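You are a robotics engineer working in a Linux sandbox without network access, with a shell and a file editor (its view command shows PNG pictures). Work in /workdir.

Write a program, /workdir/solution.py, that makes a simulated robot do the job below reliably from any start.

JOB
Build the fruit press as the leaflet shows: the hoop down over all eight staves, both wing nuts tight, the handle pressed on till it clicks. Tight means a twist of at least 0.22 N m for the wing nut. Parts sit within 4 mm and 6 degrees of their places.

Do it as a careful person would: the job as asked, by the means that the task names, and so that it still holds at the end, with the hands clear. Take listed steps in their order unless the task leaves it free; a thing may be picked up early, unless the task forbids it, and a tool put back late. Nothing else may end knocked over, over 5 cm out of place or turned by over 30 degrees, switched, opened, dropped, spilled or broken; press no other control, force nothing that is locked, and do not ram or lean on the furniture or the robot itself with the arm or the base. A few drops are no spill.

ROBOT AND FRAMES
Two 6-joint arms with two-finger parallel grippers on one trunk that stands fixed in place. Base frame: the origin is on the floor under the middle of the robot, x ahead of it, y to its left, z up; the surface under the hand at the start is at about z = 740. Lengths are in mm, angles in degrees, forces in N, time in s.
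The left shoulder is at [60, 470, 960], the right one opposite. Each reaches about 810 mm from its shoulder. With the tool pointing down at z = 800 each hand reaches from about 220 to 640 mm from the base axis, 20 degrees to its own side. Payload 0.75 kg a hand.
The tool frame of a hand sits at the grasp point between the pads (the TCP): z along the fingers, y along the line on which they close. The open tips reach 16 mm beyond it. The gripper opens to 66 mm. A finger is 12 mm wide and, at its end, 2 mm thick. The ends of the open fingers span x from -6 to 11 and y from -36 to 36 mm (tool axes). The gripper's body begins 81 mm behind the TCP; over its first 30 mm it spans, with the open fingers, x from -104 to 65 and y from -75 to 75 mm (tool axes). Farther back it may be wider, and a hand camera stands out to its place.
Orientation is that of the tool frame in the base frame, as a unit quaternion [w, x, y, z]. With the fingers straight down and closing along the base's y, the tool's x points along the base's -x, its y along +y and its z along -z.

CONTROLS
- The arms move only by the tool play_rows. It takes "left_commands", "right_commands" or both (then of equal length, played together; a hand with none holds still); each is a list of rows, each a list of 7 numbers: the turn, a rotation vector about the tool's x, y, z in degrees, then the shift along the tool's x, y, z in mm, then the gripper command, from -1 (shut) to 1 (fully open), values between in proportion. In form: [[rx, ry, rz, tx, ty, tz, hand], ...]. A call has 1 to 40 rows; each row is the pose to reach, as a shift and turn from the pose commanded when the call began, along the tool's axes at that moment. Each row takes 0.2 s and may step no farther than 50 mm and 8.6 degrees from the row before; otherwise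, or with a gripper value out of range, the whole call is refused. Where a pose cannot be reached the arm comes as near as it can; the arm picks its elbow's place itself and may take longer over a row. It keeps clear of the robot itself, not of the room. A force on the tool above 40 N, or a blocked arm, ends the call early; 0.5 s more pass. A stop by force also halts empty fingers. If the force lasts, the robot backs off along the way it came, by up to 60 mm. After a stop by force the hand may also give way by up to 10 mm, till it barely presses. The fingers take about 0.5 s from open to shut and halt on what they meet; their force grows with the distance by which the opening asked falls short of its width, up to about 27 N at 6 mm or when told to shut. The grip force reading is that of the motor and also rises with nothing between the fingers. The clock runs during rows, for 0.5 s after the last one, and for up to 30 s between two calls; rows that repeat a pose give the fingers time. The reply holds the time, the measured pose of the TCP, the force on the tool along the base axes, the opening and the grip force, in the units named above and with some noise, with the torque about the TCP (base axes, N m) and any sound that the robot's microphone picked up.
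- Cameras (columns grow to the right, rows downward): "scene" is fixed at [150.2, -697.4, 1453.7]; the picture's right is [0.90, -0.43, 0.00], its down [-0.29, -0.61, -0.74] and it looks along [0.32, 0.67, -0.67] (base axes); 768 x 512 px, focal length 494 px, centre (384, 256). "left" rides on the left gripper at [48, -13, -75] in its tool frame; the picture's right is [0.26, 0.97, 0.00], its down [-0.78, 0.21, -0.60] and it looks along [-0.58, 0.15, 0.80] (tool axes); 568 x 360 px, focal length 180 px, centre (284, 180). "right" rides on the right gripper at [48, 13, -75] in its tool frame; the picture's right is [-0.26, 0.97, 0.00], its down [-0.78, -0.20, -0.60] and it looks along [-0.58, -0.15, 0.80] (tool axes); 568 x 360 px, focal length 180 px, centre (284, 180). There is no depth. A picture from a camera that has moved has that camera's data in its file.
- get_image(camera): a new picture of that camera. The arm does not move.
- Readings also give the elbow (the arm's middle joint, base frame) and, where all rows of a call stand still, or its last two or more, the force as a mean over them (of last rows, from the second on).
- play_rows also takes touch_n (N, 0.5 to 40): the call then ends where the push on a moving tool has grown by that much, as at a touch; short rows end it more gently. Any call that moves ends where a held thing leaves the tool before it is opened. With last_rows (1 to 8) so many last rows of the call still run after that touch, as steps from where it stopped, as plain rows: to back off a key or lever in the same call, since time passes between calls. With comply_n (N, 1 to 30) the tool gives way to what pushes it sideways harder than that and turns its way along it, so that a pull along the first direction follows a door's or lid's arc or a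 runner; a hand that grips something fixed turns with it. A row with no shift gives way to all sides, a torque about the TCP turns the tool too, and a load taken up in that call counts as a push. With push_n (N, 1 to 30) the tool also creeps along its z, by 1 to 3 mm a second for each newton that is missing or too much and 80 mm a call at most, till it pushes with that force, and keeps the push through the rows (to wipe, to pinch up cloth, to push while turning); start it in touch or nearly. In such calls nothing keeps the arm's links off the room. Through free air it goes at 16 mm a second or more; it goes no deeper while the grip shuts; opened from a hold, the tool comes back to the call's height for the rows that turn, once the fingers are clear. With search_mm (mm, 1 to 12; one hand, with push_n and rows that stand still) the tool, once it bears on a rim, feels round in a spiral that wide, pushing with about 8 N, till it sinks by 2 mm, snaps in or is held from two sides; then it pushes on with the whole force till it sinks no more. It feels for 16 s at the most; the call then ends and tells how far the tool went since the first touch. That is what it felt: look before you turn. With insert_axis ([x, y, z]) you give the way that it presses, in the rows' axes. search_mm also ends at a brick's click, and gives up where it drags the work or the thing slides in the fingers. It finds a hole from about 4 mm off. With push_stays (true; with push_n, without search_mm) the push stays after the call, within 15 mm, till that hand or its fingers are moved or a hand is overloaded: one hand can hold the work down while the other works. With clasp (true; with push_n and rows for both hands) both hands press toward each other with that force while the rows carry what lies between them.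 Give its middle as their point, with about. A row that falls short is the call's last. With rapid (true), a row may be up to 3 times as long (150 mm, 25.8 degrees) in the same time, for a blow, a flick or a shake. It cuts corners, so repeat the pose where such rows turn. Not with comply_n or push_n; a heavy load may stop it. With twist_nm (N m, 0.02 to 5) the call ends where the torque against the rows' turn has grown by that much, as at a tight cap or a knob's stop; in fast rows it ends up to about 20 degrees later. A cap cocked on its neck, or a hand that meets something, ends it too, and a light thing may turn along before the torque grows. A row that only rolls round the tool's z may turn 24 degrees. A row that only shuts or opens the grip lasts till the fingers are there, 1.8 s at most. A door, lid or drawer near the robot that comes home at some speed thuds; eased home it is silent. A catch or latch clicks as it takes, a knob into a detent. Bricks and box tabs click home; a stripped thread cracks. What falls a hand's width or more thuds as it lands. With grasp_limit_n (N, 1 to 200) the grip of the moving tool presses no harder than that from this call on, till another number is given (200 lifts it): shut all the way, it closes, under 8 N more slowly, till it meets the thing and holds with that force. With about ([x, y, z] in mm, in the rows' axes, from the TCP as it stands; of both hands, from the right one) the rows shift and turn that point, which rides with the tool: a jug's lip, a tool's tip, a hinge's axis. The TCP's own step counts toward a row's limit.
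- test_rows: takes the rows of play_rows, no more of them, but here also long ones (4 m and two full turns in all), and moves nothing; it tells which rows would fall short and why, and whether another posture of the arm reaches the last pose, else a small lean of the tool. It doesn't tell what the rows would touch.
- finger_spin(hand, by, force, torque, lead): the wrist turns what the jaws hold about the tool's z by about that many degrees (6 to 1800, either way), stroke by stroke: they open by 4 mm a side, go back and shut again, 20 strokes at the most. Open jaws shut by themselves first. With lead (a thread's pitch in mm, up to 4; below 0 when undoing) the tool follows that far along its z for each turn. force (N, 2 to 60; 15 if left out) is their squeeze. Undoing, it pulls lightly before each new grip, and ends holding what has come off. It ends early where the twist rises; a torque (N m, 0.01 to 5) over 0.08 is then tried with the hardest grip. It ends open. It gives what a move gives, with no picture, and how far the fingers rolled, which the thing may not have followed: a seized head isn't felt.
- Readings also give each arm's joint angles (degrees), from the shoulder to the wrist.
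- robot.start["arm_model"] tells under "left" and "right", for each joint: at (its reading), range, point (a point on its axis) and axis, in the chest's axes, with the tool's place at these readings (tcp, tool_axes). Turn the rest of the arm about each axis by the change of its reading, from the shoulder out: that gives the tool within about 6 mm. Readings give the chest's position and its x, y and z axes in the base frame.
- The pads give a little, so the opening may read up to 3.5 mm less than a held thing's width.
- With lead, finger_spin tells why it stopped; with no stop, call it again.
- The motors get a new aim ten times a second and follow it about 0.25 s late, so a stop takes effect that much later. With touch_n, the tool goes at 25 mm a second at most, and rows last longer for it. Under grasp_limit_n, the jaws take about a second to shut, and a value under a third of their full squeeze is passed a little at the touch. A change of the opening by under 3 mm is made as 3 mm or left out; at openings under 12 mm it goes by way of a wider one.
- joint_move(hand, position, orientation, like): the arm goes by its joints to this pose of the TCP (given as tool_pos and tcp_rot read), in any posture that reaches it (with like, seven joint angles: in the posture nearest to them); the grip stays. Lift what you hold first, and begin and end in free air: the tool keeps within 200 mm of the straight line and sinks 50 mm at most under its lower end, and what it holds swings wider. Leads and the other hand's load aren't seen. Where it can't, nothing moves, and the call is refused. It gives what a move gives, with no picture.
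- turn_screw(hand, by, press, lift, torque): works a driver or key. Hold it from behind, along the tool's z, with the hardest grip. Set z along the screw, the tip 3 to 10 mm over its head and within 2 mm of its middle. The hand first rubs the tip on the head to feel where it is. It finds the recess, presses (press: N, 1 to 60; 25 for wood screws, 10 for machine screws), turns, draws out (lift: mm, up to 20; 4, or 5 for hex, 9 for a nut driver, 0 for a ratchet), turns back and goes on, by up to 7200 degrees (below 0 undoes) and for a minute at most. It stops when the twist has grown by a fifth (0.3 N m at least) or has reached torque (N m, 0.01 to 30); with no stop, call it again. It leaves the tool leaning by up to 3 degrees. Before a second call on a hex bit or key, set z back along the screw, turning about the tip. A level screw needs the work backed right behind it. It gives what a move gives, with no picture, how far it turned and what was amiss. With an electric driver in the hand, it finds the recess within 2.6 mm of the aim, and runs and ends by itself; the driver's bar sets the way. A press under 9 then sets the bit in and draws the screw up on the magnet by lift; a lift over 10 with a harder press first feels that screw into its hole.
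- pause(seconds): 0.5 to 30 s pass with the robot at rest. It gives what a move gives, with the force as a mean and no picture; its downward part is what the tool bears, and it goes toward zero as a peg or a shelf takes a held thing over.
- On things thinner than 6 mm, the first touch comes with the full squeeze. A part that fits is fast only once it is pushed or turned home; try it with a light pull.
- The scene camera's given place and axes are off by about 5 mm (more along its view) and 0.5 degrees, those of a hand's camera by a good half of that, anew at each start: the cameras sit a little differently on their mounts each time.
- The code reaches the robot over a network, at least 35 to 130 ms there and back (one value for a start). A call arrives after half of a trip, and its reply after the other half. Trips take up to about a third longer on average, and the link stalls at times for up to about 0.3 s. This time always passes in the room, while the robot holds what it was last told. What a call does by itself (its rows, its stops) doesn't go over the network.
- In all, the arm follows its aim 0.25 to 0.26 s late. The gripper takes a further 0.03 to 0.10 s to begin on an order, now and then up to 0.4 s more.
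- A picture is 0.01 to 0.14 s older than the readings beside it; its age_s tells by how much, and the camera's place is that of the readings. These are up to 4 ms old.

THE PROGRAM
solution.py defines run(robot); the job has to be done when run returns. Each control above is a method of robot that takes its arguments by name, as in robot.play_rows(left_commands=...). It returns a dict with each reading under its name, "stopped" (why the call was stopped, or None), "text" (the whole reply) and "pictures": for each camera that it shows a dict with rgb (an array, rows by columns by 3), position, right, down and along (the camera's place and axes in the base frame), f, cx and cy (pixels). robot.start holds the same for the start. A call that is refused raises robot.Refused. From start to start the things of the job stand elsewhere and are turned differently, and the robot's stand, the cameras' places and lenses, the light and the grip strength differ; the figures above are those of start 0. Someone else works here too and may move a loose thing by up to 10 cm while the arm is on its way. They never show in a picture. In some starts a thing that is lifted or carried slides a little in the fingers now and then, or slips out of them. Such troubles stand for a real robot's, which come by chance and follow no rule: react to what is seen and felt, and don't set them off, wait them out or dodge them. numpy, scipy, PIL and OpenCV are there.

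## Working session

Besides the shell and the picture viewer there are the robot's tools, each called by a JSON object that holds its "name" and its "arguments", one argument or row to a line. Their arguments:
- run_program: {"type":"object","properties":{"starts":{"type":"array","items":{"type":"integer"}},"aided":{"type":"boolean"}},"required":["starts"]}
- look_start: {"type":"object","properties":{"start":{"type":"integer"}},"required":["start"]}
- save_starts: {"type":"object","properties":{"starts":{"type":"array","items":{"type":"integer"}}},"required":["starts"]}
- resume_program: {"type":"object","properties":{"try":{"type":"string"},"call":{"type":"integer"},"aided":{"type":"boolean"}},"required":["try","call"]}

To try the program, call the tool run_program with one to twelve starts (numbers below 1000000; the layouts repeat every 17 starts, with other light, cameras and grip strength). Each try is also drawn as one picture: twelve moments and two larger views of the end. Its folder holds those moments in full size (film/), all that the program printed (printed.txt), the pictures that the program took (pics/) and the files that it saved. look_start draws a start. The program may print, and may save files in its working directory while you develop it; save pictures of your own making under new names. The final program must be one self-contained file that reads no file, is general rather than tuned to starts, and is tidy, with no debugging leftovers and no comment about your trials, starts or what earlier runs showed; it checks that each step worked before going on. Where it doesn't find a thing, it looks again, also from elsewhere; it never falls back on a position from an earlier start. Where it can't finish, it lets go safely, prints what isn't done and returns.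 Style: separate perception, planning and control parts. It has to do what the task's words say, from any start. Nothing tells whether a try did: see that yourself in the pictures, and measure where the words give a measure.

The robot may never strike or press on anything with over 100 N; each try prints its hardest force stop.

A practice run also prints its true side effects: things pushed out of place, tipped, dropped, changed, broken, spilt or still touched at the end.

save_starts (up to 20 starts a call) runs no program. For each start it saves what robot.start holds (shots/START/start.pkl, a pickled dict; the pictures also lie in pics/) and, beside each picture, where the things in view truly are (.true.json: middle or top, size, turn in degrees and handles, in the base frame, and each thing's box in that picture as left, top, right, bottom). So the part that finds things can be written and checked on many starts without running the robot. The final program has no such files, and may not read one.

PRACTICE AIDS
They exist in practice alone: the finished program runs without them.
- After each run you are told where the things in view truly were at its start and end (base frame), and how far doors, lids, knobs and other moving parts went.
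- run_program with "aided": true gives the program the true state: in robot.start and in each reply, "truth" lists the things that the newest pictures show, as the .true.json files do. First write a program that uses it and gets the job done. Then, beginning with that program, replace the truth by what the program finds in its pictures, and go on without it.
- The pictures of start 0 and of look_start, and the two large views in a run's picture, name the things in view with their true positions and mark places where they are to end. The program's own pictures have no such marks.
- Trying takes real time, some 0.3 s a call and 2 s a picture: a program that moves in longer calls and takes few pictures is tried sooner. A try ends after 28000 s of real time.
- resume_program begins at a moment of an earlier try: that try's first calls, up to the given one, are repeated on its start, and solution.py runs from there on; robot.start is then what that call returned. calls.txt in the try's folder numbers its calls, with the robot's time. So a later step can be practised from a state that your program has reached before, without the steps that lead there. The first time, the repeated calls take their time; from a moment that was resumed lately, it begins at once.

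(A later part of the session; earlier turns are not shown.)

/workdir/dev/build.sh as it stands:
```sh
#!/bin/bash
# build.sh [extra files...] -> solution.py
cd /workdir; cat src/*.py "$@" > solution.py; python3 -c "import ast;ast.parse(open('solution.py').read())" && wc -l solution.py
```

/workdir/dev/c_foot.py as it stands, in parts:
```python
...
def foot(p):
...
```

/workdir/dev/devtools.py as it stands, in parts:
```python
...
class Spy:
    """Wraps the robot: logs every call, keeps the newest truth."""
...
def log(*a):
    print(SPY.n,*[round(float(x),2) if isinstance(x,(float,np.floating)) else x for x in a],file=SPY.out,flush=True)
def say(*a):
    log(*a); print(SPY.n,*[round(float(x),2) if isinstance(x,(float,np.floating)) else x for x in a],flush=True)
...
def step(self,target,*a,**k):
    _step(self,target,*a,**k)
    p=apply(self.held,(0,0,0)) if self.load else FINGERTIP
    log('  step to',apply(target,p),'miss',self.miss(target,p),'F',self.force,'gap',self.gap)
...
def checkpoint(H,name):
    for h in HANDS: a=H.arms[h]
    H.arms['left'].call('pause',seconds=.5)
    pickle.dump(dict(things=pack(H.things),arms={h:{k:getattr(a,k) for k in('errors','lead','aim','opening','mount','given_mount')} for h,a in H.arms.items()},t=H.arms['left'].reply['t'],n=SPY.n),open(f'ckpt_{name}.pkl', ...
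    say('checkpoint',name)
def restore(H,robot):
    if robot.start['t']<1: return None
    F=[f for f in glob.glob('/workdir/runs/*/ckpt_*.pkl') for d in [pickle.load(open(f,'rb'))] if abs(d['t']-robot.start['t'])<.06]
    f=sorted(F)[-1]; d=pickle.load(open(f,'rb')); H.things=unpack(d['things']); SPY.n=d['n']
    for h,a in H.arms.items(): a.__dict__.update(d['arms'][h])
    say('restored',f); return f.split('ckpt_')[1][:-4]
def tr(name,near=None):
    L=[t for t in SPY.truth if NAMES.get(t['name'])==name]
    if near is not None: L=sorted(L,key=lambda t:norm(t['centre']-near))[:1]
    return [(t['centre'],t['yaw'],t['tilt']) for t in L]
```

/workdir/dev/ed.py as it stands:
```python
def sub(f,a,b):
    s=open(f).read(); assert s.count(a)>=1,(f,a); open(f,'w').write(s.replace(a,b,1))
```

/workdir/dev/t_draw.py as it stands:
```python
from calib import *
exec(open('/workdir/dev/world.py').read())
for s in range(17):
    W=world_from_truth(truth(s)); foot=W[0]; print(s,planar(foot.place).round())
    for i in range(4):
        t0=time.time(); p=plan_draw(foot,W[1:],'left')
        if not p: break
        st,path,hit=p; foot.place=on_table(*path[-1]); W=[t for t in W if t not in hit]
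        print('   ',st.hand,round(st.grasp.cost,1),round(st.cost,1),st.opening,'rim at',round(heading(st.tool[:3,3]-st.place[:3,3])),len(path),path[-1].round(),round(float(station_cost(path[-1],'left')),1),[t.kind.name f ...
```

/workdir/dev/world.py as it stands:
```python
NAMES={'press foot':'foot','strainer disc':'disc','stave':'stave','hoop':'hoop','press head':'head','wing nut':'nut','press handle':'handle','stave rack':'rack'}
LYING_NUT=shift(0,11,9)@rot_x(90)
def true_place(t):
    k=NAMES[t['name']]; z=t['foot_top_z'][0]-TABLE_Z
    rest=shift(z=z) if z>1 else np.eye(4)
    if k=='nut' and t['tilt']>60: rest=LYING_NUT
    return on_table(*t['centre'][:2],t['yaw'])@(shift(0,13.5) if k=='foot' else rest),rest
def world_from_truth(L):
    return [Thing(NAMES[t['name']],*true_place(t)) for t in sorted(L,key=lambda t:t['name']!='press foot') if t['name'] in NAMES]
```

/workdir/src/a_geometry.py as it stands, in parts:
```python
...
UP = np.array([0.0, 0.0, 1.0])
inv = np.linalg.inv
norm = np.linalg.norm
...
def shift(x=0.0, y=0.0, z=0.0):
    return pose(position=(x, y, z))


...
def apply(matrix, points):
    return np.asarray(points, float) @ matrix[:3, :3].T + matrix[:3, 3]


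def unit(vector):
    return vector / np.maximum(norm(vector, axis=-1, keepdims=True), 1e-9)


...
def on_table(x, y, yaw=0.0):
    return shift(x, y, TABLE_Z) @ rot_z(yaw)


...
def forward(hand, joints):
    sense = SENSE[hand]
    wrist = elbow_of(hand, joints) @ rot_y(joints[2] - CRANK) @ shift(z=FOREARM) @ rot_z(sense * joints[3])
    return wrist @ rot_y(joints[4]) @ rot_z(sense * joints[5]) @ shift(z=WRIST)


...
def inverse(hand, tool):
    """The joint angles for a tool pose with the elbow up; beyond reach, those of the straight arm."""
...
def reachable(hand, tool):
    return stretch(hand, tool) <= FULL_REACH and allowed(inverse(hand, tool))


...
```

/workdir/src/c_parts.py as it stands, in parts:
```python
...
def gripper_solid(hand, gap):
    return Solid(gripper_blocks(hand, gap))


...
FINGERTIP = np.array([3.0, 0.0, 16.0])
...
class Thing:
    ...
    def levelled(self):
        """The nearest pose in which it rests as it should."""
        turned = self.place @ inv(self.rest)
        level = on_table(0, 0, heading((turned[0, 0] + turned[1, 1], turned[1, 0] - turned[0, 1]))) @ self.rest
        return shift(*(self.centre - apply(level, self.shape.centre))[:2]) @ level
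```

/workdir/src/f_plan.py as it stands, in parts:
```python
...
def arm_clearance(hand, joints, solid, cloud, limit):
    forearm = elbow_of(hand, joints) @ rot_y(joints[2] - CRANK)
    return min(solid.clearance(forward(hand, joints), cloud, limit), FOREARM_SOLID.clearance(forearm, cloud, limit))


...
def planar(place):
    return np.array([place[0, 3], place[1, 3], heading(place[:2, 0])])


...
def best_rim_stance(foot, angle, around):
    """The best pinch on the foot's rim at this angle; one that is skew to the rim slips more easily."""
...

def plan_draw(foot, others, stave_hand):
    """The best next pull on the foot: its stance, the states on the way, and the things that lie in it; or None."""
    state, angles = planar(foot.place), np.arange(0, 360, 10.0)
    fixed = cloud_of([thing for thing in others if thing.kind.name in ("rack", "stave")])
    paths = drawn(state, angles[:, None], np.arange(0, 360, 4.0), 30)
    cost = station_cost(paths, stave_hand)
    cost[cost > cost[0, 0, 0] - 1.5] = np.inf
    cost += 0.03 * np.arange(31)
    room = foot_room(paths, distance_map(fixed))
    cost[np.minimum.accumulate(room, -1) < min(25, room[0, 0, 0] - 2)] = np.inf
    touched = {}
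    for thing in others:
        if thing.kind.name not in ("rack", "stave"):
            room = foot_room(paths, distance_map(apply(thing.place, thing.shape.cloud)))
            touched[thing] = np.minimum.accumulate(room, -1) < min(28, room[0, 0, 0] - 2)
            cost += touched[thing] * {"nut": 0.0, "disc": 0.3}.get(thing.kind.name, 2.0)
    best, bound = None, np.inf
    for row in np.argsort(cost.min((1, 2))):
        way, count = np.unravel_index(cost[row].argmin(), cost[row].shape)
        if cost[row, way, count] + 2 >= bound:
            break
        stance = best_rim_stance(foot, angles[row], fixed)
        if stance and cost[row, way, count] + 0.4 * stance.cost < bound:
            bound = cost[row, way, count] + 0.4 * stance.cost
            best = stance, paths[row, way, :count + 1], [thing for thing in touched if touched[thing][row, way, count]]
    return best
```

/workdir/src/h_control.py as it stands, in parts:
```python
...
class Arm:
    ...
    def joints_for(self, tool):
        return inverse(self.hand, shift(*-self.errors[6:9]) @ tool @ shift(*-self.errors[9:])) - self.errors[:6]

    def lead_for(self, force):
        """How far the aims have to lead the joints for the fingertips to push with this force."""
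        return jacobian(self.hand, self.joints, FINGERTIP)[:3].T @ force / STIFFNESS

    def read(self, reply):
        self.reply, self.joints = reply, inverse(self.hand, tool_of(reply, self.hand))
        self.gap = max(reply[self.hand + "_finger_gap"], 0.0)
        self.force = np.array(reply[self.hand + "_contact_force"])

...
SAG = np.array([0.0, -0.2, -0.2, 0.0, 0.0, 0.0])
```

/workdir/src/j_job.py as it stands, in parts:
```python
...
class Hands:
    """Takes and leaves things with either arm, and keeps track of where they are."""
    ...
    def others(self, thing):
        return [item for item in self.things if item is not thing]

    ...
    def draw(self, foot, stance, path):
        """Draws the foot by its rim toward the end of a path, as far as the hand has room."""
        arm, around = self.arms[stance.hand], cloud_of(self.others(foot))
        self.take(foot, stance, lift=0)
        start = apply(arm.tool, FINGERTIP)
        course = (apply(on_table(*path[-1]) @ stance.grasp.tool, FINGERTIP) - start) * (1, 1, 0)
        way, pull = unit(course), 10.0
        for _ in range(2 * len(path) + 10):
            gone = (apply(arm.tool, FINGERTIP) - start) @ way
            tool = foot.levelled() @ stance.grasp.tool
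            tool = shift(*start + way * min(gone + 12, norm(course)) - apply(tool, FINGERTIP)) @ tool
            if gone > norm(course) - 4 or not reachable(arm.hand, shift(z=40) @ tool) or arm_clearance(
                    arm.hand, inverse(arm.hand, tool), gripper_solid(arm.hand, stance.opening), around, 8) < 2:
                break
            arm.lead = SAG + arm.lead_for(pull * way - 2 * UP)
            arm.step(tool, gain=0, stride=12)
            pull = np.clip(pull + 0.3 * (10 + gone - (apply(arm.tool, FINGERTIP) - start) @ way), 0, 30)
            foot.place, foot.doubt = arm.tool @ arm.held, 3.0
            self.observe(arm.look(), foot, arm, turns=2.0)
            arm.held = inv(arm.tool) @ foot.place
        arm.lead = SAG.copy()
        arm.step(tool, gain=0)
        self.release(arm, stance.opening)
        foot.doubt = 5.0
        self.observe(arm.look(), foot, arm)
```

```bash
cd /workdir && cut -c1-150 runs/017*/log.txt
```

```text
72 restored /workdir/runs/014_start13/ckpt_nuts.pkl
72 draw right [357.3  -6.4 -52.5] []
76 track foot 0.73 1007 moved [2.  3.7 1.4] [-0.1  0.2  0.2] 0.07
77   step to [518.3  27.9 816.3] miss [-4.5  2.  -3.6] F [-7.4 -8.1  0.7] gap 15.8
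78   step to [518.3  27.9 816.3] miss [-1.5  1.  -1.5] F [-6.  -6.9  0.7] gap 15.8
79 track foot 0.75 912 moved [-0.6 -0.8 -0.5] [-0.3  0.2 -0.3] 0.05
80   step to [524.6  30.7 802.7] miss [-0.5  0.2  0.4] F [-7.7 -8.4  2.2] gap 15.8
81   step to [529.   33.1 794.1] miss [-0.5 -0.2  0.4] F [-8.1 -9.1  0.9] gap 15.8
84   step to [569.2 -31.7 741.5] miss [ 5.5 -2.1 -0.8] F [22.7 13.2  5.8] gap 6.1
85 track foot 0.72 609 moved [3.6 3.1 0.6] [-1.2  0.7  2.2] 0.06
86   step to [568.3 -30.3 742.2] miss [ 5.9 -4.5 -0.3] F [25.6 13.8  6.3] gap 6.3
87 track foot 0.73 615 moved [ 1.3  1.6 -0.2] [ 0.4  0.2 -0. ] 0.06
88   step to [566.  -28.8 741.6] miss [ 6.5 -5.9  0.2] F [26.1 12.7  6.4] gap 6.3
89 track foot 0.74 623 moved [ 0.6  1.3 -0.4] [ 0.4  0.  -0.2] 0.07
90   step to [563.6 -27.4 741.1] miss [ 6.6 -7.   0.2] F [24.1  9.6  8.2] gap 6.3
91 track foot 0.75 626 moved [0.6 1.7 0.1] [0.  0.  0.1] 0.06
92   step to [561.1 -26.3 741.1] miss [ 6.8 -8.4  0.5] F [27.8  9.4  8.1] gap 6.3
93 track foot 0.75 626 moved [ 0.3  1.4 -0.5] [ 0.3 -0.2 -0. ] 0.05
94   step to [559.1 -25.2 741. ] miss [11.1 -7.6  0.5] F [6.7 3.9 3.6] gap 6.3
97   step to [499.8  18.3 812.9] miss [ -0.1  -5.3 -13.5] F [ 6.4  7.6 -2.5] gap 16.4
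98   step to [485.6   8.8 841.1] miss [-1.  -1.7 -4. ] F [ 5.9  7.  -2.4] gap 16.4
99 track foot 0.73 1073 moved [-0.1  0.1 -0.1] [ 0.3 -0.2  0.1] 0.08
99 [568.8 -32.  -83.5] [([555.0, -35.0, 845.0], -83.0, 0)]
99 draw left [361.2  -2.9 -61.4] []
103 track foot 0.67 955 moved [-1.5  0.9 -1.1] [-0.1 -0.4  0.1] 0.04
104   step to [497.1  19.7 816.7] miss [-2.1  1.6 -4.4] F [-7.8  6.   0.9] gap 15.8
105   step to [497.1  19.7 816.7] miss [ 1.3 -1.6 -2.7] F [ 3.7 -2.7  0.1] gap 15.8
106 track foot 0.69 839 moved [-1.2  0.8 -0.8] [ 0.2  0.1 -0. ] 0.05
107   step to [497.4  16.5 801.9] miss [-0.3  1.8  2.2] F [-5.1  5.4  0.8] gap 15.8
108   step to [498.4  13.7 792.3] miss [-1.8  0.2 -1.5] F [-7.1  7.2  1.2] gap 15.8
109   step to [498.4  13.7 792.3] miss [-0.5 -1.5 -0.3] F [-7.3  6.8  1.3] gap 15.8
110   step to [498.4  13.7 792.3] miss [ 1.1 -2.6  0.2] F [ 1.9 -1.6  1. ] gap 15.8
111   step to [498.4  13.7 792.3] miss [-0.  -1.5 -2.9] F [ 6.7 -5.3  2.6] gap 15.5
112   step to [498.4  13.7 792.3] miss [-0.5 -1.1 -2.9] F [ 8.7 -7.   0.8] gap 16.2
115   step to [554.4 -30.2 739. ] miss [10.5  1.4  1.5] F [ 28.6 -15.1   4.2] gap 7.8
116 track foot 0.69 751 moved [-0.6 -2.  -0.9] [ 0.7  0.  -1.3] 0.06
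117   step to [551.1 -32.3 738.2] miss [8.1 4.5 1. ] F [ 24.8 -11.9   4.6] gap 7.8
118 track foot 0.7 745 moved [-0.3  0.7  0.5] [-0.2 -0.4 -0.3] 0.07
119   step to [546.6 -33.  738.8] miss [9.8 5.8 0.7] F [ 31.8 -13.1   4.1] gap 7.8
120 track foot 0.68 734 moved [-0.3  1.2  0.3] [-0.3 -0.3 -0. ] 0.07
121   step to [543.9 -33.1 739.3] miss [6.7 7.7 0.1] F [ 29.4 -11.9   7.1] gap 7.6
122 track foot 0.68 724 moved [0.3 1.1 0.4] [-0.3 -0.4  0.2] 0.07
123   step to [539.4 -33.1 740. ] miss [ 7.9  9.4 -0.3] F [27.4 -8.7  7.9] gap 7.6
124 track foot 0.67 717 moved [-0.3  0.6  0.4] [-0.1 -0.1 -0.3] 0.07
125    # play_rows ['stopped in row 1 (left hand): the arm was blocked (hand on something outside); the commanded pose is now the measured one']
```

```bash
cd /workdir && tail -40 runs/007_start11/solution.py | cut -c1-220; cut -c1-220 runs/007_start11/printed.txt | tail -30; cut -c1-200 runs/007_start13/printed.txt | tail -22
```

```text
def jline(a,target):
    q0,q1=inverse(a.hand,a.command),inverse(a.hand,target)
    assert reachable(a.hand,target),(target,q1,stretch(a.hand,target))
    for n in range(1,200):
        P=[forward(a.hand,q0+(q1-q0)*(k+1)/n) for k in range(n)]
        D=np.array([twist(inv(x)@y) for x,y in zip([a.command]+P,P)])
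        if norm(D[:,:3],axis=1).max()<45 and norm(D[:,3:],axis=1).max()<8: break
    return a.play(P)
def locate(v,S,T,col,reach=30):
    cov=spread(T,6,3,v.tool)+spread(T,(2,2,0),(0,0,1))
    st=slide_match(v,S,T,reach,col)[0] if col else T
    rng=np.random.default_rng(0); best=None
    for i in range(4):
        F=Fit([v],S,T,cov,start=st@untwist(rng.normal(size=6)*[2,2,2,1.5,1.5,1.5]*(i>0)),blurs=(7,4,2.5,1.5,.8))
        if best is None or F.support>best.support: best=F
        if best.support>.6: break
    return best
def run(robot):
    robot=Spy(robot); A={h:Arm(robot,h) for h in HANDS}
    for h in HANDS: print(h,A[h].calibrate(robot.start['pictures'][h]),A[h].mount[:3,3])
    F0=tpose(thing(robot.truth,'press foot')[0],(0,13.5)); c=F0[:3,3]
    jline(A['left'],outward('left',[250,400,1080]))
    a=A['right']; h='right'
    ang=205; u=np.array([np.cos(np.radians(ang)),np.sin(np.radians(ang)),0])
    p=c+u*RIM_RADIUS+(0,0,RIM_TOP-9); away=heading(p-SHOULDER[h])
    G=inv(F0)@shift(*p)@rot_z(away)@rot_y(-12)@rot_z(ang-90-away)@POINTING_DOWN@shift(-3,0,-16)
    print(inverse(h,F0@G),stretch(h,F0@G))
    a.grip(20)
    jline(a,outward(h,[330,-100,1030])); F=F0
    for back in (60,30,15):
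        T=shift(*(u*0))@shift(z=back)@F@G; jline(a,T) if back==60 else a.line(a.command@inv(a.tool)@T)
        v=a.look(); f=locate(v,FOOT,F,'red'); F=f.place; print(back,f.support,twist(inv(F@G)@a.tool)); keep(v,f'drag{back}')
    a.line(a.command@inv(a.tool)@F@G,10); print('at',twist(inv(F@G)@a.tool),a.force)
    print('gap',a.grip(0)); keep(a.look(),'drag0')
    u=np.array([-1,0,0.])
    for i in range(14):
        ok=a.line(shift(*(u*12))@a.command,6); robot.get_image(camera='scene'); t=thing(robot.truth,'press foot')[0]; print(ok,a.tool[:3,3],a.command[:3,3]-a.tool[:3,3],a.force,a.gap,t['centre'],t['yaw'],t['tilt'])
    keep(a.look(),'drag1')
    a.line(a.tool); a.grip(20); a.line(shift(z=80)@a.command); robot.get_image(camera='scene')
    robot.save()
left 0.6297475961364615 [ 44.2 -12.1 -74.2]
right 0.6701994341276212 [ 49.6  13.6 -73.4]
[ 47.   48.1  63.8  -0.1  56.1 -68. ] 543.1516834015968
60 0.7004525028183255 [-10.   -6.4 -74.8  -2.1  -6.7   1.3]
   # 6 play_rows ['stopped in row 2 (right hand): the force on the tool passed its limit at 47 N (the readings are from after the stop); the commanded pose is now the measured one']
30 0.7077423743501415 [ -5.5 -13.9 -73.3   0.8  -3.4   0.4]
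   # 8 play_rows ['stopped in row 2 (right hand): the force on the tool passed its limit at 46 N (the readings are from after the stop); the commanded pose is now the measured one']
15 0.714974647437334 [ -7.5 -16.7 -72.7   2.1  -2.6   1.1]
   # 10 play_rows ['stopped in row 8 (right hand): the force on the tool passed its limit at 45 N (the readings are from after the stop); the commanded pose is now the measured one']
at [-21.1 -20.6 -56.1   4.5  -3.4  -0.1] [-0.5  2.   4.2]
gap 0.0
True [451.3 -19.8 860.4] [-3.6  1.7  3.9] [6.2 6.8 0.6] 0.0 [544.0, -20.0, 845.0] 37.0 0
True [439.4 -21.8 855.4] [-3.7  3.7  8.9] [ 7.   7.7 -1.5] 0.0 [544.0, -20.0, 845.0] 37.0 0
True [426.6 -21.5 856.9] [-2.9  3.4  7.4] [ 5.6  7.1 -2.1] 0.0 [544.0, -20.0, 845.0] 37.0 0
True [414.3 -24.  857.2] [-2.6  5.9  7.1] [ 5.7  7.1 -1.1] 0.0 [544.0, -20.0, 845.0] 37.0 0
True [403.8 -22.6 858.2] [-4.1  4.5  6.1] [ 5.2  7.1 -1.9] 0.0 [544.0, -20.0, 845.0] 37.0 0
True [391.2 -22.7 857.9] [-3.5  4.6  6.4] [ 4.6  6.8 -1.8] 0.0 [544.0, -20.0, 845.0] 37.0 0
True [380.2 -22.3 858. ] [-4.5  4.2  6.3] [ 3.2  6.2 -1.6] 0.0 [544.0, -20.0, 845.0] 37.0 0
True [368.2 -22.4 859.4] [-4.5  4.3  4.9] [ 3.7  6.3 -1.9] 0.0 [544.0, -20.0, 845.0] 37.0 0
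True [355.1 -21.8 858.2] [-3.4  3.7  6.1] [ 4.3  6.3 -1.5] 0.0 [544.0, -20.0, 845.0] 37.0 0
True [343.3 -22.6 858.3] [-3.6  4.5  6. ] [ 4.   5.7 -2. ] 0.0 [544.0, -20.0, 845.0] 37.0 0
True [330.6 -22.1 859.1] [-2.9  4.   5.2] [ 4.1  6.1 -1.4] 0.0 [544.0, -20.0, 845.0] 37.0 0
True [318.9 -22.9 858.4] [-3.2  4.8  5.9] [ 3.7  6.1 -0.9] 0.0 [544.0, -20.0, 845.0] 37.0 0
True [307.6 -21.8 858.9] [-3.9  3.7  5.4] [ 2.8  6.7 -1.2] 0.0 [544.0, -20.0, 845.0] 37.0 0
True [296.1 -20.3 860. ] [-4.4  2.2  4.3] [ 3.5  6.9 -1.3] 0.0 [544.0, -20.0, 845.0] 37.0 0
left 0.6257479044041674 [ 45.7 -11.8 -73.2]
right 0.6351160965426947 [ 46.2   9.9 -74.3]
[ 42.6  51.6  57.1  -0.1  59.4 -72.4] 558.0199180874616
60 0.744203150435162 [ -7.8  -7.9 -59.3   0.1   2.8  -5. ]
30 0.7482705578267913 [ -9.   -9.7 -33.6   0.9   0.1  -1.5]
15 0.7415429832768686 [ -4.3  -2.3 -13.3   0.1  -0.6   0.2]
at [-0.4  2.5 -0.2 -0.4  0.   0.2] [-0.5 -0.5  2.3]
gap 7.6
True [501.4 -66.6 808.5] [-11.4  -5.4  -4.9] [17.  14.2  0.3] 7.8 [565.0, -32.0, 845.0] -90.0 0
True [496.8 -70.1 808.1] [-18.8  -1.9  -4.5] [22.5 17.2  0.2] 8.0 [561.0, -35.0, 845.0] -89.0 0
True [490.  -75.  807.6] [-24.   3.  -4.] [25.5 16.4 -0.4] 8.0 [554.0, -40.0, 845.0] -89.0 0
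True [481.7 -79.2 807.3] [-27.7   7.2  -3.7] [22.6 12.3  0.5] 8.0 [546.0, -45.0, 845.0] -90.0 0
True [473.3 -83.2 807.2] [-31.3  11.2  -3.6] [25.6 14.5  0.4] 7.8 [538.0, -49.0, 845.0] -90.0 0
True [464.8 -86.7 807.2] [-34.8  14.7  -3.6] [25.4 12.6 -0.4] 7.8 [530.0, -53.0, 845.0] -90.0 0
True [457.3 -89.  807.3] [-39.3  17.   -3.7] [24.8 11.2 -1.1] 8.0 [523.0, -56.0, 845.0] -90.0 0
True [448.8 -91.7 807.4] [-42.8  19.7  -3.8] [23.9  9.9 -0.1] 8.0 [514.0, -59.0, 845.0] -91.0 0
True [439.1 -94.2 807.7] [-45.1  22.2  -4.1] [25.2  8.3  0.1] 8.0 [505.0, -62.0, 845.0] -91.0 0
True [431.4 -95.8 807.7] [-49.4  23.8  -4.1] [23.6  7.9 -0.2] 8.2 [497.0, -64.0, 845.0] -91.0 0
True [422.8 -97.3 807.4] [-52.8  25.3  -3.8] [24.1  6.6  1.3] 8.2 [488.0, -66.0, 845.0] -92.0 0
True [412.2 -98.8 807.9] [-54.2  26.8  -4.3] [24.5  4.1  0. ] 8.2 [477.0, -69.0, 846.0] -92.0 0
True [401.9 -99.7 807.7] [-55.9  27.7  -4.1] [26.5  5.5  0.9] 8.2 [467.0, -70.0, 846.0] -93.0 0
True [391.4 -99.9 807.8] [-57.4  27.9  -4.2] [23.3  3.5 -0.5] 8.0 [458.0, -71.0, 846.0] -93.0 0
```

View /workdir/runs/017_start13/film.png

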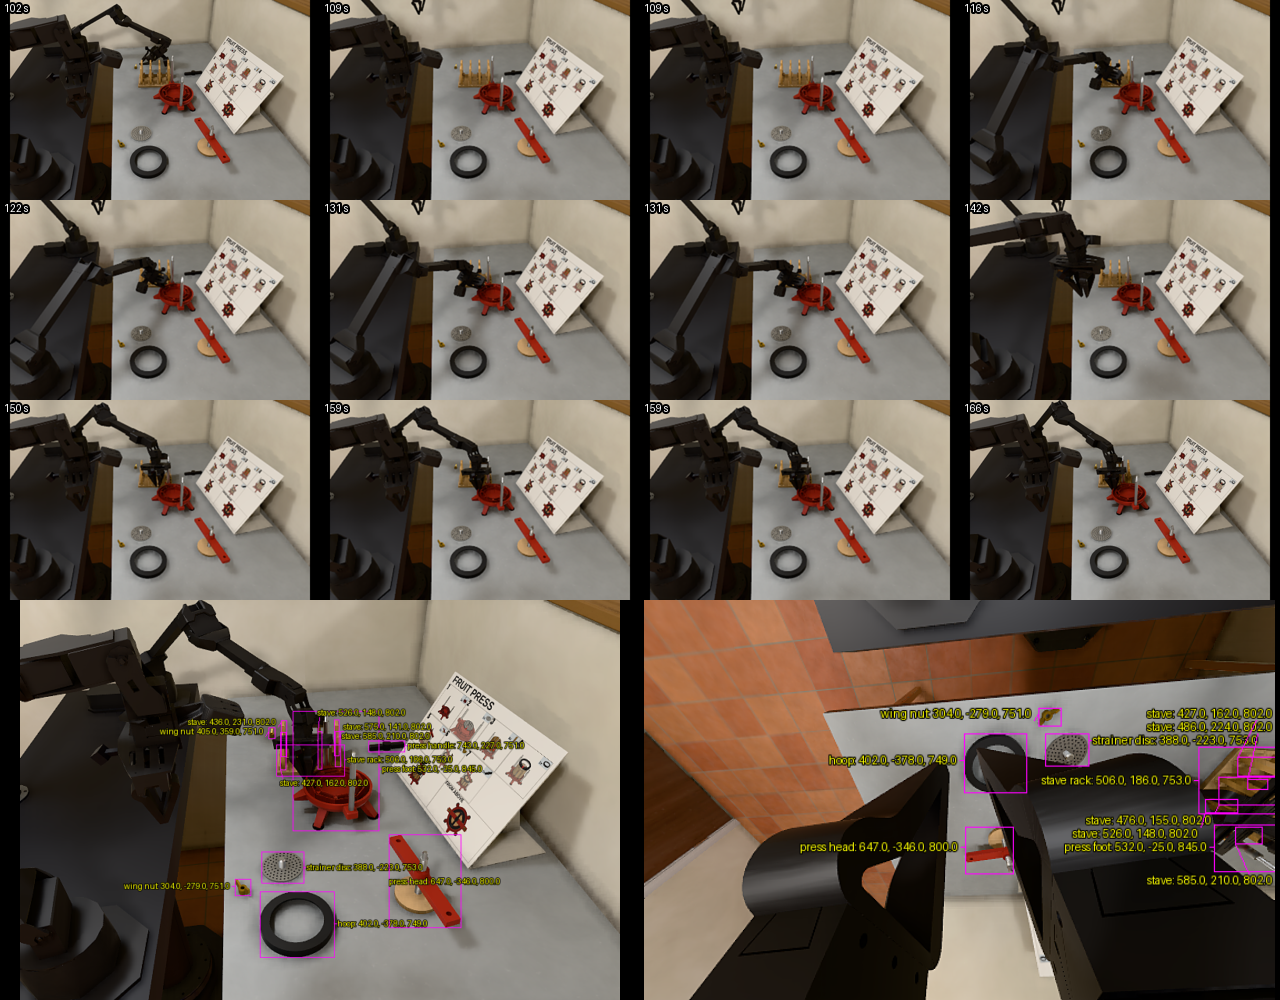

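```bash
cd /workdir && python3 - <<'E'
import sys; sys.path.insert(0,'dev')
from ed import sub
s=open('src/f_plan.py').read()
a=s.index('    best, bound = None, np.inf\n    for row in np.argsort')
s=s[:a]+'''    stances = {}
    while np.isfinite(cost.min()):
        row, way, count = np.unravel_index(cost.argmin(), cost.shape)
        if row not in stances:
            stances[row] = best_rim_stance(foot, angles[row], fixed)
            cost[row] += 0.4 * max(stances[row].cost - 5, 0) if stances[row] else np.inf
            continue
        path = paths[row, way, :count + 1]
        cramped = [k for k, state in enumerate(path) if not has_room(stances[row], on_table(*state), fixed, 10)]
        if not cramped:
            return stances[row], path, [thing for thing in touched if touched[thing][row, way, count]]
        cost[row, np.arange(way - 2, way + 3) % cost.shape[1], cramped[0]:] = np.inf
    return None
'''
s=s.replace('''def plan_draw(''','''def has_room(stance, place, around, margin):
    tool = place @ stance.grasp.tool
    return reachable(stance.hand, shift(z=40) @ tool) and reachable(stance.hand, tool) and arm_clearance(
        stance.hand, inverse(stance.hand, tool), gripper_solid(stance.hand, stance.opening), around, 20) > margin


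def plan_draw(''')
open('src/f_plan.py','w').write(s)
s=open('src/j_job.py').read()
a=s.index('        way, pull = unit(course)'); b=s.index('            foot.place, foot.doubt = arm.tool @ arm.held, 3.0')
s=s[:a]+'''        way, pull = unit(course), 4.0
        for _ in range(2 * len(path) + 10):
            gone = (apply(arm.tool, FINGERTIP) - start) @ way
            tool = foot.levelled() @ stance.grasp.tool
            tool = shift(*start + way * min(gone + 16, norm(course)) - apply(tool, FINGERTIP)) @ tool
            if gone > norm(course) - 4 or not has_room(stance, tool @ inv(stance.grasp.tool), around, 2):
                break
            for pull in np.arange(pull, -9, -1.0):
                arm.lead = SAG + arm.lead_for(pull * way + 6 * UP)
                if norm((forward(arm.hand, arm.joints_for(tool) + arm.lead) - forward(arm.hand, arm.joints))[:3, 3]) < 72:
                    break
            arm.step(tool, gain=0, stride=8)
            log('pull',pull,'lag',norm((forward(arm.hand, arm.aim) - forward(arm.hand, arm.joints))[:3, 3]),arm.aim-arm.joints)
            pull += 0.3 * (13 + gone - (apply(arm.tool, FINGERTIP) - start) @ way)
'''+s[b:]
open('src/j_job.py','w').write(s)
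E
cd dev; timeout 300 python3 -u t_draw.py; cd ..; dev/build.sh dev/devtools.py dev/e8.py
```

```text
0 [527. -43.  98.]
    left 1.5 6.2 16 rim at 149 19 [357.   1. 112.] 0.0 ['disc', 'nut'] 1.6
1 [454.  -5. -79.]
    left 0.0 5.4 16 rim at 153 11 [363.  -1. -65.] 0.1 ['nut'] 1.5
2 [454. -38. -90.]
    left 1.4 4.6 16 rim at 142 13 [356. -42. -67.] 2.1 ['nut'] 3.1
3 [469.  -7. -86.]
    left 0.0 5.4 16 rim at 146 14 [354.   1. -66.] 0.0 ['disc', 'nut'] 2.0
4 [508.  -9. -92.]
    left 1.4 4.6 16 rim at 140 18 [359.   1. -65.] 0.0 ['nut'] 0.4
5 [ 630. -114.  -81.]
    right 2.0 6.7 16 rim at 154 28 [372. -54. -64.] 4.8 ['disc', 'nut'] 1.4
    left 1.4 4.9 16 rim at 64 5 [353. -38. -53.] 1.6 [] 2.0
6 [519. -57. 101.]
    right 0.2 6.7 16 rim at 154 18 [358. -43. 120.] 2.4 ['disc'] 2.1
7 [507. -57. -85.]
    left 1.5 6.0 16 rim at 146 17 [361.   0. -75.] 0.1 ['nut'] 1.6
8 [ 443.  -85. -170.]
    right 1.4 5.1 16 rim at -92 18 [ 348.  -40. -216.] 2.6 ['nut'] 1.0
    left 1.4 6.4 16 rim at -174 5 [361. -18. 133.] 1.0 [] 4.6
9 [508. -52. -94.]
    right 2.8 8.3 16 rim at 118 21 [351. -37. -52.] 1.6 ['nut', 'nut'] 1.6
    right 0.0 5.1 16 rim at -104 4 [355.  -8. -54.] 0.1 [] 10.6
10 [499. -38. -87.]
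    left 1.4 4.9 16 rim at 145 17 [353. -13. -67.] 0.2 ['disc', 'nut'] 0.6
11 [536.  -9.  37.]
    left 1.5 5.5 16 rim at 116 24 [354.  -6.  85.] 1.2 ['disc', 'nut'] 1.5
12 [568. -78. 102.]
    right 1.4 4.9 16 rim at 180 23 [352. -45.  93.] 2.8 ['disc', 'nut'] 1.0
    right 1.4 4.6 16 rim at -35 4 [349. -24. 100.] 1.2 ['nut'] 3.2
13 [578. -31. -90.]
    left 5.4 10.2 16 rim at 138 25 [358.  -9. -60.] 0.1 ['nut', 'nut'] 2.2
14 [508. -60.  69.]
    left 1.5 5.8 16 rim at 122 20 [352.  -3. 100.] 0.3 ['disc', 'nut'] 1.5
15 [ 598. -108. -113.]
    right 12.9 20.6 16 rim at 131 29 [349. -47. -77.] 2.9 ['disc', 'nut', 'nut'] 1.5
    right 0.2 5.6 16 rim at 10 3 [353. -35. -72.] 1.4 [] 1.6
16 [523. -18. -84.]
    left 1.4 5.0 16 rim at 148 19 [357.  -1. -62.] 0.0 ['nut', 'nut'] 0.5
1433 solution.py
```

{"name": "resume_program", "arguments": {
  "try": "014_start13",
  "call": 72,
  "aided": true
}}

```text
start 13: the program crashed; ended at 468 s after 489 calls; force stops 0; side effects: none; picture: runs/018_start13/film.png
truly, at the start (base frame, mm): press foot middle [565.0, -31.0, 845.0], turned -90.0 degrees; strainer disc middle [388.0, -223.0, 753.0], turned -101.0 degrees; stave middle [436.0, 231.0, 802.0], turned -98.0 degrees; stave middle [486.0, 224.0, 802.0], turned -98.0 degrees; stave middle [536.0, 217.0, 802.0], turned -98.0 degrees; stave middle [585.0, 210.0, 802.0], turned -98.0 degrees; stave middle [427.0, 162.0, 802.0], turned -98.0 degrees; stave middle [476.0, 155.0, 802.0], turned -98.0 degrees; stave middle [526.0, 148.0, 802.0], turned -98.0 degrees; stave middle [575.0, 141.0, 802.0], turned -98.0 degrees; hoop middle [402.0, -378.0, 749.0], turned 178.0 degrees; press head middle [647.0, -346.0, 800.0], turned -81.0 degrees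; wing nut middle [302.0, -81.0, 749.0], turned -2.0 degrees; wing nut middle [315.0, 42.0, 749.0], turned 147.0 degrees; press handle middle [743.0, 227.0, 751.0], turned -88.0 degrees; stave rack middle [506.0, 186.0, 753.0], turned -98.0 degrees
truly, at the end (base frame, mm): press foot middle [473.0, 0.0, 845.0], turned -78.0 degrees; strainer disc middle [485.0, 2.0, 803.0], turned -4.0 degrees; stave middle [417.0, 238.0, 802.0], turned -99.0 degrees; stave middle [466.0, 231.0, 802.0], turned -99.0 degrees; stave middle [516.0, 224.0, 802.0], turned -99.0 degrees; stave middle [497.0, -51.0, 840.0], turned -169.0 degrees; stave middle [407.0, 169.0, 802.0], turned -98.0 degrees; stave middle [456.0, 162.0, 802.0], turned -98.0 degrees; stave middle [432.0, -8.0, 840.0], turned -77.0 degrees; stave middle [540.0, 15.0, 840.0], turned -78.0 degrees; hoop middle [402.0, -378.0, 749.0], turned 178.0 degrees; press head middle [647.0, -346.0, 800.0], turned -81.0 degrees; wing nut middle [304.0, -279.0, 751.0], turned -52.0 degrees; wing nut middle [405.0, 359.0, 751.0], turned -108.0 degrees; press handle middle [743.0, 227.0, 751.0], turned -88.0 degrees; stave rack middle [486.0, 193.0, 753.0], turned -98.0 degrees
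72 restored /workdir/runs/014_start13/ckpt_nuts.pkl
72 draw left [356.3   1.2 -62.4] []
208 [537.6 -12.4 -84.4] [([526.0, -17.0, 845.0], -84.0, 0)]
208 draw left [361.1   4.6 -61.3] []
325 [501.7  -2.5 -80.6] [([493.0, -5.0, 845.0], -81.0, 0)]
325 draw left [353.8   2.9 -59.8] []
429 [481.1   3.1 -77.9] [([473.0, 0.0, 845.0], -78.0, 0)]
430 checkpoint drawn
430 transfer disc right knob 20 3.77 38 38
461 left disc 0.79 [483.6   1.  802. ] [([485.0, 2.0, 803.0], -4.0, 0)] [([473.0, 0.0, 845.0], -78.0, 0)]
462 checkpoint disc
462 transfer stave left edges 35 6.03 58 58
493 left stave 0.74 [495.1 -50.1 840.2] [([497.0, -51.0, 840.0], -169.0, 0)] [([473.0, 0.0, 845.0], -78.0, 0)]
493 transfer stave left faces 35 5.38 34 34
525 left stave 0.72 [536.7  16.1 839.8] [([540.0, 15.0, 840.0], -78.0, 0)] [([473.0, 0.0, 845.0], -78.0, 0)]
525 transfer stave left faces 20 0.84 34 34
559 left stave 0.66 [430.   -8.4 840.4] [([432.0, -8.0, 840.0], -77.0, 0)] [([473.0, 0.0, 845.0], -78.0, 0)]
559 transfer stave left faces 25 2.63 34 20
Traceback (most recent call last):
  File "solution.py", line 1431, in run
    if move(H,t,alike(t.kind,foot.place@rot_z(45*k-90)@shift(0,POCKET_RADIUS,FLOOR_Z)),foot,16,35): break
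       ~~~~^^^^^^^^^^^^^^^^^^^^^^^^^^^^^^^^^^^^^^^^^^^^^^^^^^^^^^^^^^^^^^^^^^^^^^^^^^^^^^^^^^^^^^^
  File "solution.py", line 1403, in move
    H.take(t,p.take); H.leave(t,p.leave,base,entry,lift)
    ~~~~~~^^^^^^^^^^
  File "solution.py", line 1221, in take
    raise Trouble(f"the {thing.kind.name} is not where it was")
<run_path>.Trouble: the stave is not where it was
```

```bash
cd /workdir && grep -v track runs/018*/log.txt | cut -c1-150 | sed -n '1,50p;120,135p'
```

```text
72 restored /workdir/runs/014_start13/ckpt_nuts.pkl
72 draw left [356.3   1.2 -62.4] []
75   step to [509.5  28.3 816.2] miss [-1.6 -2.   1.7] F [-1.4  1.9  1.4] gap 15.8
76   step to [509.5  28.3 816.2] miss [-0.3 -0.2 -3. ] F [ 2.8 -3.3  1.4] gap 15.8
78   step to [512.5  25.7 799.3] miss [-2.   1.8  1.6] F [-8.5  8.   1.8] gap 15.5
79   step to [512.5  25.7 799.3] miss [-0.6  1.2 -3.7] F [-8.2  8.1  0.3] gap 15.8
80   step to [514.3  24.2 789.6] miss [-0.1  0.3  0.2] F [-3.2  4.3  0.7] gap 15.8
83   step to [560.3 -28.1 736.5] miss [17.1  1.2  3.3] F [ 25.3 -18.3  -4.9] gap 7.6
83 pull 4.0 lag 33.86 [ 2.5 -2.   0.6  0.6  1.8 -0.4]
85   step to [557.  -29.3 736.6] miss [14.8  2.7  2.7] F [ 24.6 -13.4  -5.5] gap 7.6
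85 pull 7.52 lag 45.99 [ 3.6 -1.6  0.4  1.4  2.1 -0.6]
87   step to [554.4 -29.5 737.1] miss [13.9  3.8  2.1] F [ 27.3 -13.9  -2.1] gap 7.3
87 pull 10.39 lag 57.6 [ 4.7 -1.8  1.5  1.6  1.5 -0.7]
89   step to [551.4 -29.2 737.8] miss [12.9  5.1  1.8] F [ 25.2 -10.7  -0.1] gap 7.3
89 pull 12.11 lag 64.9 [ 5.4 -1.6  1.3  1.7  1.7 -0.4]
91   step to [547.8 -28.8 738.2] miss [12.   6.2  1.3] F [ 27.2 -10.7   0.3] gap 7.3
91 pull 12.65 lag 66.78 [ 5.7 -1.5  1.3  1.5  1.5 -0.4]
93   step to [543.3 -28.6 738.7] miss [13.7  7.7  1.8] F [ 27.5 -11.5   0.6] gap 7.3
93 pull 12.0 lag 65.29 [ 5.6 -1.3  0.9  1.6  1.7 -0.5]
95   step to [539.7 -28.5 738.5] miss [13.7  8.3  1.3] F [ 27.2 -11.5   0.1] gap 7.3
95 pull 12.74 lag 68.5 [ 5.9 -1.4  1.1  1.7  1.6 -0.4]
97   step to [536.6 -28.3 738.7] miss [14.   8.8  1.5] F [ 27.7 -10.3   0. ] gap 7.3
97 pull 12.55 lag 67.95 [ 5.9 -1.3  1.   1.6  1.6 -0.2]
99   step to [533.9 -27.7 738.6] miss [14.7  9.6  1.5] F [ 27.  -10.3  -0.9] gap 7.1
99 pull 12.47 lag 67.8 [ 5.9 -1.3  1.2  1.6  1.4 -0.6]
101   step to [531.3 -28.1 738.7] miss [16.7  9.3  1.6] F [ 26.6 -10.7  -0.2] gap 7.1
101 pull 12.53 lag 69.58 [ 6.1 -1.5  1.5  1.6  1.4 -0.2]
103   step to [530.8 -27.8 738.5] miss [17.   9.2  1.8] F [24.7 -6.6  0.9] gap 7.1
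103 pull 12.2 lag 68.3 [ 5.9 -1.4  1.3  1.6  1.6 -0.2]
105   step to [530.1 -27.9 738.5] miss [17.7  9.3  1.8] F [27.1 -8.8  1.1] gap 7.1
105 pull 11.93 lag 67.64 [ 5.9 -1.6  1.6  1.7  1.3 -0.2]
107   step to [530.  -27.9 738.5] miss [16.   9.7  1.5] F [ 27.7 -10.6  -0.8] gap 7.1
107 pull 12.85 lag 70.05 [ 6.1 -1.4  1.2  1.9  1.5 -0.6]
109   step to [528.9 -27.4 738.5] miss [17.6  9.4  1.9] F [28.2 -9.4 -0.2] gap 7.1
109 pull 12.25 lag 68.83 [ 6.  -1.4  1.2  1.7  1.7 -0.2]
111   step to [528.8 -27.3 738.3] miss [17.4  9.4  2. ] F [27.3 -9.6  0.3] gap 7.1
111 pull 12.13 lag 68.17 [ 5.9 -1.4  1.1  1.6  1.7 -0.2]
113   step to [528.7 -27.3 738.3] miss [17.3  9.5  1.9] F [24.5 -9.   0.2] gap 7.1
113 pull 11.96 lag 67.34 [ 5.9 -1.4  1.   1.6  1.7 -0.3]
115   step to [528.5 -27.2 738.3] miss [15.3 10.   2. ] F [26.3 -9.3  0.7] gap 7.1
115 pull 12.75 lag 69.2 [ 6.1 -0.9  0.4  1.7  2.2 -0.4]
117   step to [526.9 -26.8 738.3] miss [17.3 10.   2.1] F [ 26.5 -10.6   0. ] gap 7.1
117 pull 11.94 lag 67.38 [ 5.9 -1.2  0.8  1.6  1.8 -0.2]
119   step to [526.6 -27.  738.3] miss [17.5 10.3  2.2] F [ 27.8 -10.2   0.4] gap 7.1
119 pull 12.73 lag 70.44 [ 6.1 -1.1  0.8  1.9  2.1 -0.6]
121   step to [526.1 -27.1 738.3] miss [17.4 10.1  2.1] F [26.2 -9.1  0.1] gap 7.1
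121 pull 12.49 lag 69.44 [ 6.  -1.3  1.   1.9  1.8 -0.4]
123   step to [525.9 -26.9 738.3] miss [17.4  9.9  2.1] F [25.5 -7.5  0.2] gap 7.1
123 pull 12.29 lag 68.68 [ 6.  -1.3  1.   1.8  1.7 -0.2]
125   step to [525.8 -26.8 738.3] miss [17.3  9.9  2.1] F [24.2 -6.   0.2] gap 7.1
195   step to [520.3 -25.3 738.4] miss [17.  10.3  2.2] F [23.9 -5.9  0.7] gap 7.1
195 pull 12.38 lag 68.61 [ 6.1 -1.1  0.7  1.6  1.8 -0. ]
197   step to [520.4 -25.3 738.4] miss [16.9 10.4  2.2] F [20.  -4.1 -0.1] gap 7.1
197 pull 12.14 lag 67.53 [ 6.  -1.1  0.7  1.6  1.8 -0.1]
199   step to [520.2 -25.3 738.4] miss [17.2 10.8  2.2] F [24.6 -6.4  0.6] gap 7.1
199 pull 12.87 lag 70.53 [ 6.2 -1.1  0.9  2.   1.7 -0.4]
201   step to [520.  -25.5 738.4] miss [16.9 10.8  2.2] F [20.8 -1.9 -0.3] gap 7.1
201 pull 12.64 lag 69.37 [ 6.1 -1.1  0.8  1.9  1.7 -0.4]
203   step to [520.  -25.5 738.4] miss [17.4 11.5  1.7] F [1.8 3.6 4.8] gap 7.3
206   step to [466.3  35.  811.7] miss [  0.6   2.7 -13.9] F [ 9.8 -9.6 -3.5] gap 17.0
207   step to [459.3  39.6 843.6] miss [ 0.1  1.5 -2.5] F [ 6.4 -6.1 -1.4] gap 16.4
208 [537.6 -12.4 -84.4] [([526.0, -17.0, 845.0], -84.0, 0)]
208 draw left [361.1   4.6 -61.3] []
212   step to [467.8  35.6 817.2] miss [ 1.5  4.1 -3.5] F [-7.3  6.8  0.4] gap 16.4
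213   step to [467.8  35.6 817.2] miss [ 2.2 -0.3 -2.5] F [-1.   1.   0.3] gap 16.4
215   step to [467.4  32.4 802.7] miss [ 0.9 -0.   1.6] F [-2.1  3.5  1.5] gap 16.4
```

View /workdir/runs/018_start13/film.png

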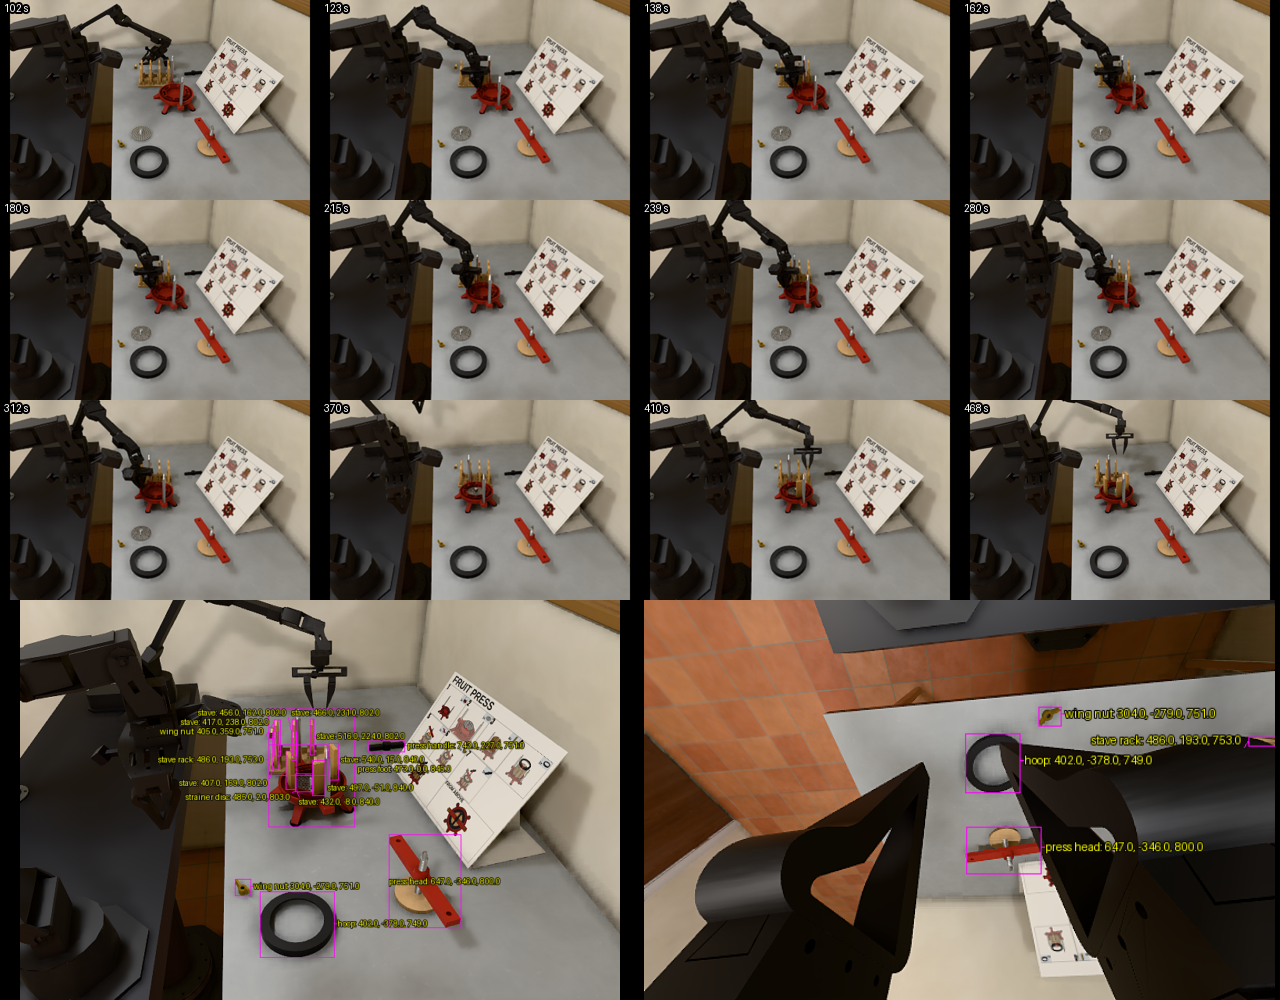

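```bash
cd /workdir && python3 - <<'E'
import sys; sys.path.insert(0,'dev')
from ed import sub
f='src/j_job.py'
sub(f,"way, pull = unit(course), 4.0","way, pull, lift = unit(course), 2.0, 10.0")
sub(f,"pull * way + 6 * UP","pull * way + lift * UP")
sub(f,"log('pull',pull,","log('pull',pull,lift,apply(arm.tool, FINGERTIP)-start,")
sub(f,"            pull += 0.3 * (13","            lift = np.clip(lift + 0.5 * (arm.force[2] + 12), 6, 22)\n            pull += 0.3 * (13")
E
cat > dev/e9.py <<'E'
def run(robot):
    robot=Spy(robot); H=Hands(robot); at=restore(H,robot); foot=H.things[0]
    p=plan_draw(foot,H.others(foot),'left')
    say('draw',p[0].hand,p[0].grasp.lean,p[0].cost,p[1][-1],[t.kind.name for t in p[2]])
    H.draw(foot,*p[:2]); say(planar(foot.place),tr('foot')); checkpoint(H,'drawn')
E
dev/build.sh dev/devtools.py dev/e9.py
```

```text
1389 solution.py
```

{"name": "resume_program", "arguments": {
  "try": "014_start13",
  "call": 72,
  "aided": true
}}

```text
start 13: the program crashed; ended at 131 s after 28 calls; force stops 0; side effects: none; picture: runs/019_start13/film.png
truly, at the start (base frame, mm): press foot middle [565.0, -31.0, 845.0], turned -90.0 degrees; strainer disc middle [388.0, -223.0, 753.0], turned -101.0 degrees; stave middle [436.0, 231.0, 802.0], turned -98.0 degrees; stave middle [486.0, 224.0, 802.0], turned -98.0 degrees; stave middle [536.0, 217.0, 802.0], turned -98.0 degrees; stave middle [585.0, 210.0, 802.0], turned -98.0 degrees; stave middle [427.0, 162.0, 802.0], turned -98.0 degrees; stave middle [476.0, 155.0, 802.0], turned -98.0 degrees; stave middle [526.0, 148.0, 802.0], turned -98.0 degrees; stave middle [575.0, 141.0, 802.0], turned -98.0 degrees; hoop middle [402.0, -378.0, 749.0], turned 178.0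 degrees; press head middle [647.0, -346.0, 800.0], turned -81.0 degrees; wing nut middle [302.0, -81.0, 749.0], turned -2.0 degrees; wing nut middle [315.0, 42.0, 749.0], turned 147.0 degrees; press handle middle [743.0, 227.0, 751.0], turned -88.0 degrees; stave rack middle [506.0, 186.0, 753.0], turned -98.0 degrees
truly, at the end (base frame, mm): press foot middle [545.0, -24.0, 845.0], turned -85.0 degrees; strainer disc middle [388.0, -223.0, 753.0], turned -101.0 degrees; stave middle [486.0, 224.0, 802.0], turned -98.0 degrees; stave middle [536.0, 217.0, 802.0], turned -98.0 degrees; stave middle [585.0, 210.0, 802.0], turned -98.0 degrees; stave middle [476.0, 155.0, 802.0], turned -98.0 degrees; stave middle [526.0, 148.0, 802.0], turned -98.0 degrees; stave middle [575.0, 141.0, 802.0], turned -98.0 degrees; hoop middle [402.0, -378.0, 749.0], turned 178.0 degrees; press head middle [647.0, -346.0, 800.0], turned -81.0 degrees; wing nut middle [304.0, -279.0, 751.0], turned -52.0 degrees; wing nut middle [405.0, 359.0, 751.0], turned -108.0 degrees; press handle middle [743.0, 227.0, 751.0], turned -88.0 degrees; stave rack middle [506.0, 186.0, 753.0], turned -98.0 degrees; leaflet middle [848.0, -74.0, 873.0], turned -84.0 degrees
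72 restored /workdir/runs/014_start13/ckpt_nuts.pkl
72 draw left 0 10.47 [356.3   1.2 -62.4] []
Traceback (most recent call last):
  File "solution.py", line 1389, in run
    H.draw(foot,*p[:2]); say(planar(foot.place),tr('foot')); checkpoint(H,'drawn')
    ~~~~~~^^^^^^^^^^^^^
  File "solution.py", line 1312, in draw
    arm.step(tool, gain=0, stride=8)
    ~~~~~~~~^^^^^^^^^^^^^^^^^^^^^^^^
  File "solution.py", line 1366, in step
    _step(self,target,*a,**k)
    ~~~~~^^^^^^^^^^^^^^^^^^^^
  File "solution.py", line 1087, in step
    self.follow([np.maximum(aim, (-999, -999, CRANK + 6, -999, 5, -999)) for aim in line], stride, **options)
    ~~~~~~~~~~~^^^^^^^^^^^^^^^^^^^^^^^^^^^^^^^^^^^^^^^^^^^^^^^^^^^^^^^^^^^^^^^^^^^^^^^^^^^^^^^^^^^^^^^^^^^^^^
  File "solution.py", line 1080, in follow
    self.play(aims, **options)
    ~~~~~~~~~^^^^^^^^^^^^^^^^^
  File "solution.py", line 1066, in play
    raise Stopped(reply["stopped"] or "a pose was out of reach")
<run_path>.Stopped: stopped in row 1 (left hand): the held thing left the tool; the commanded pose is now the measured one
```

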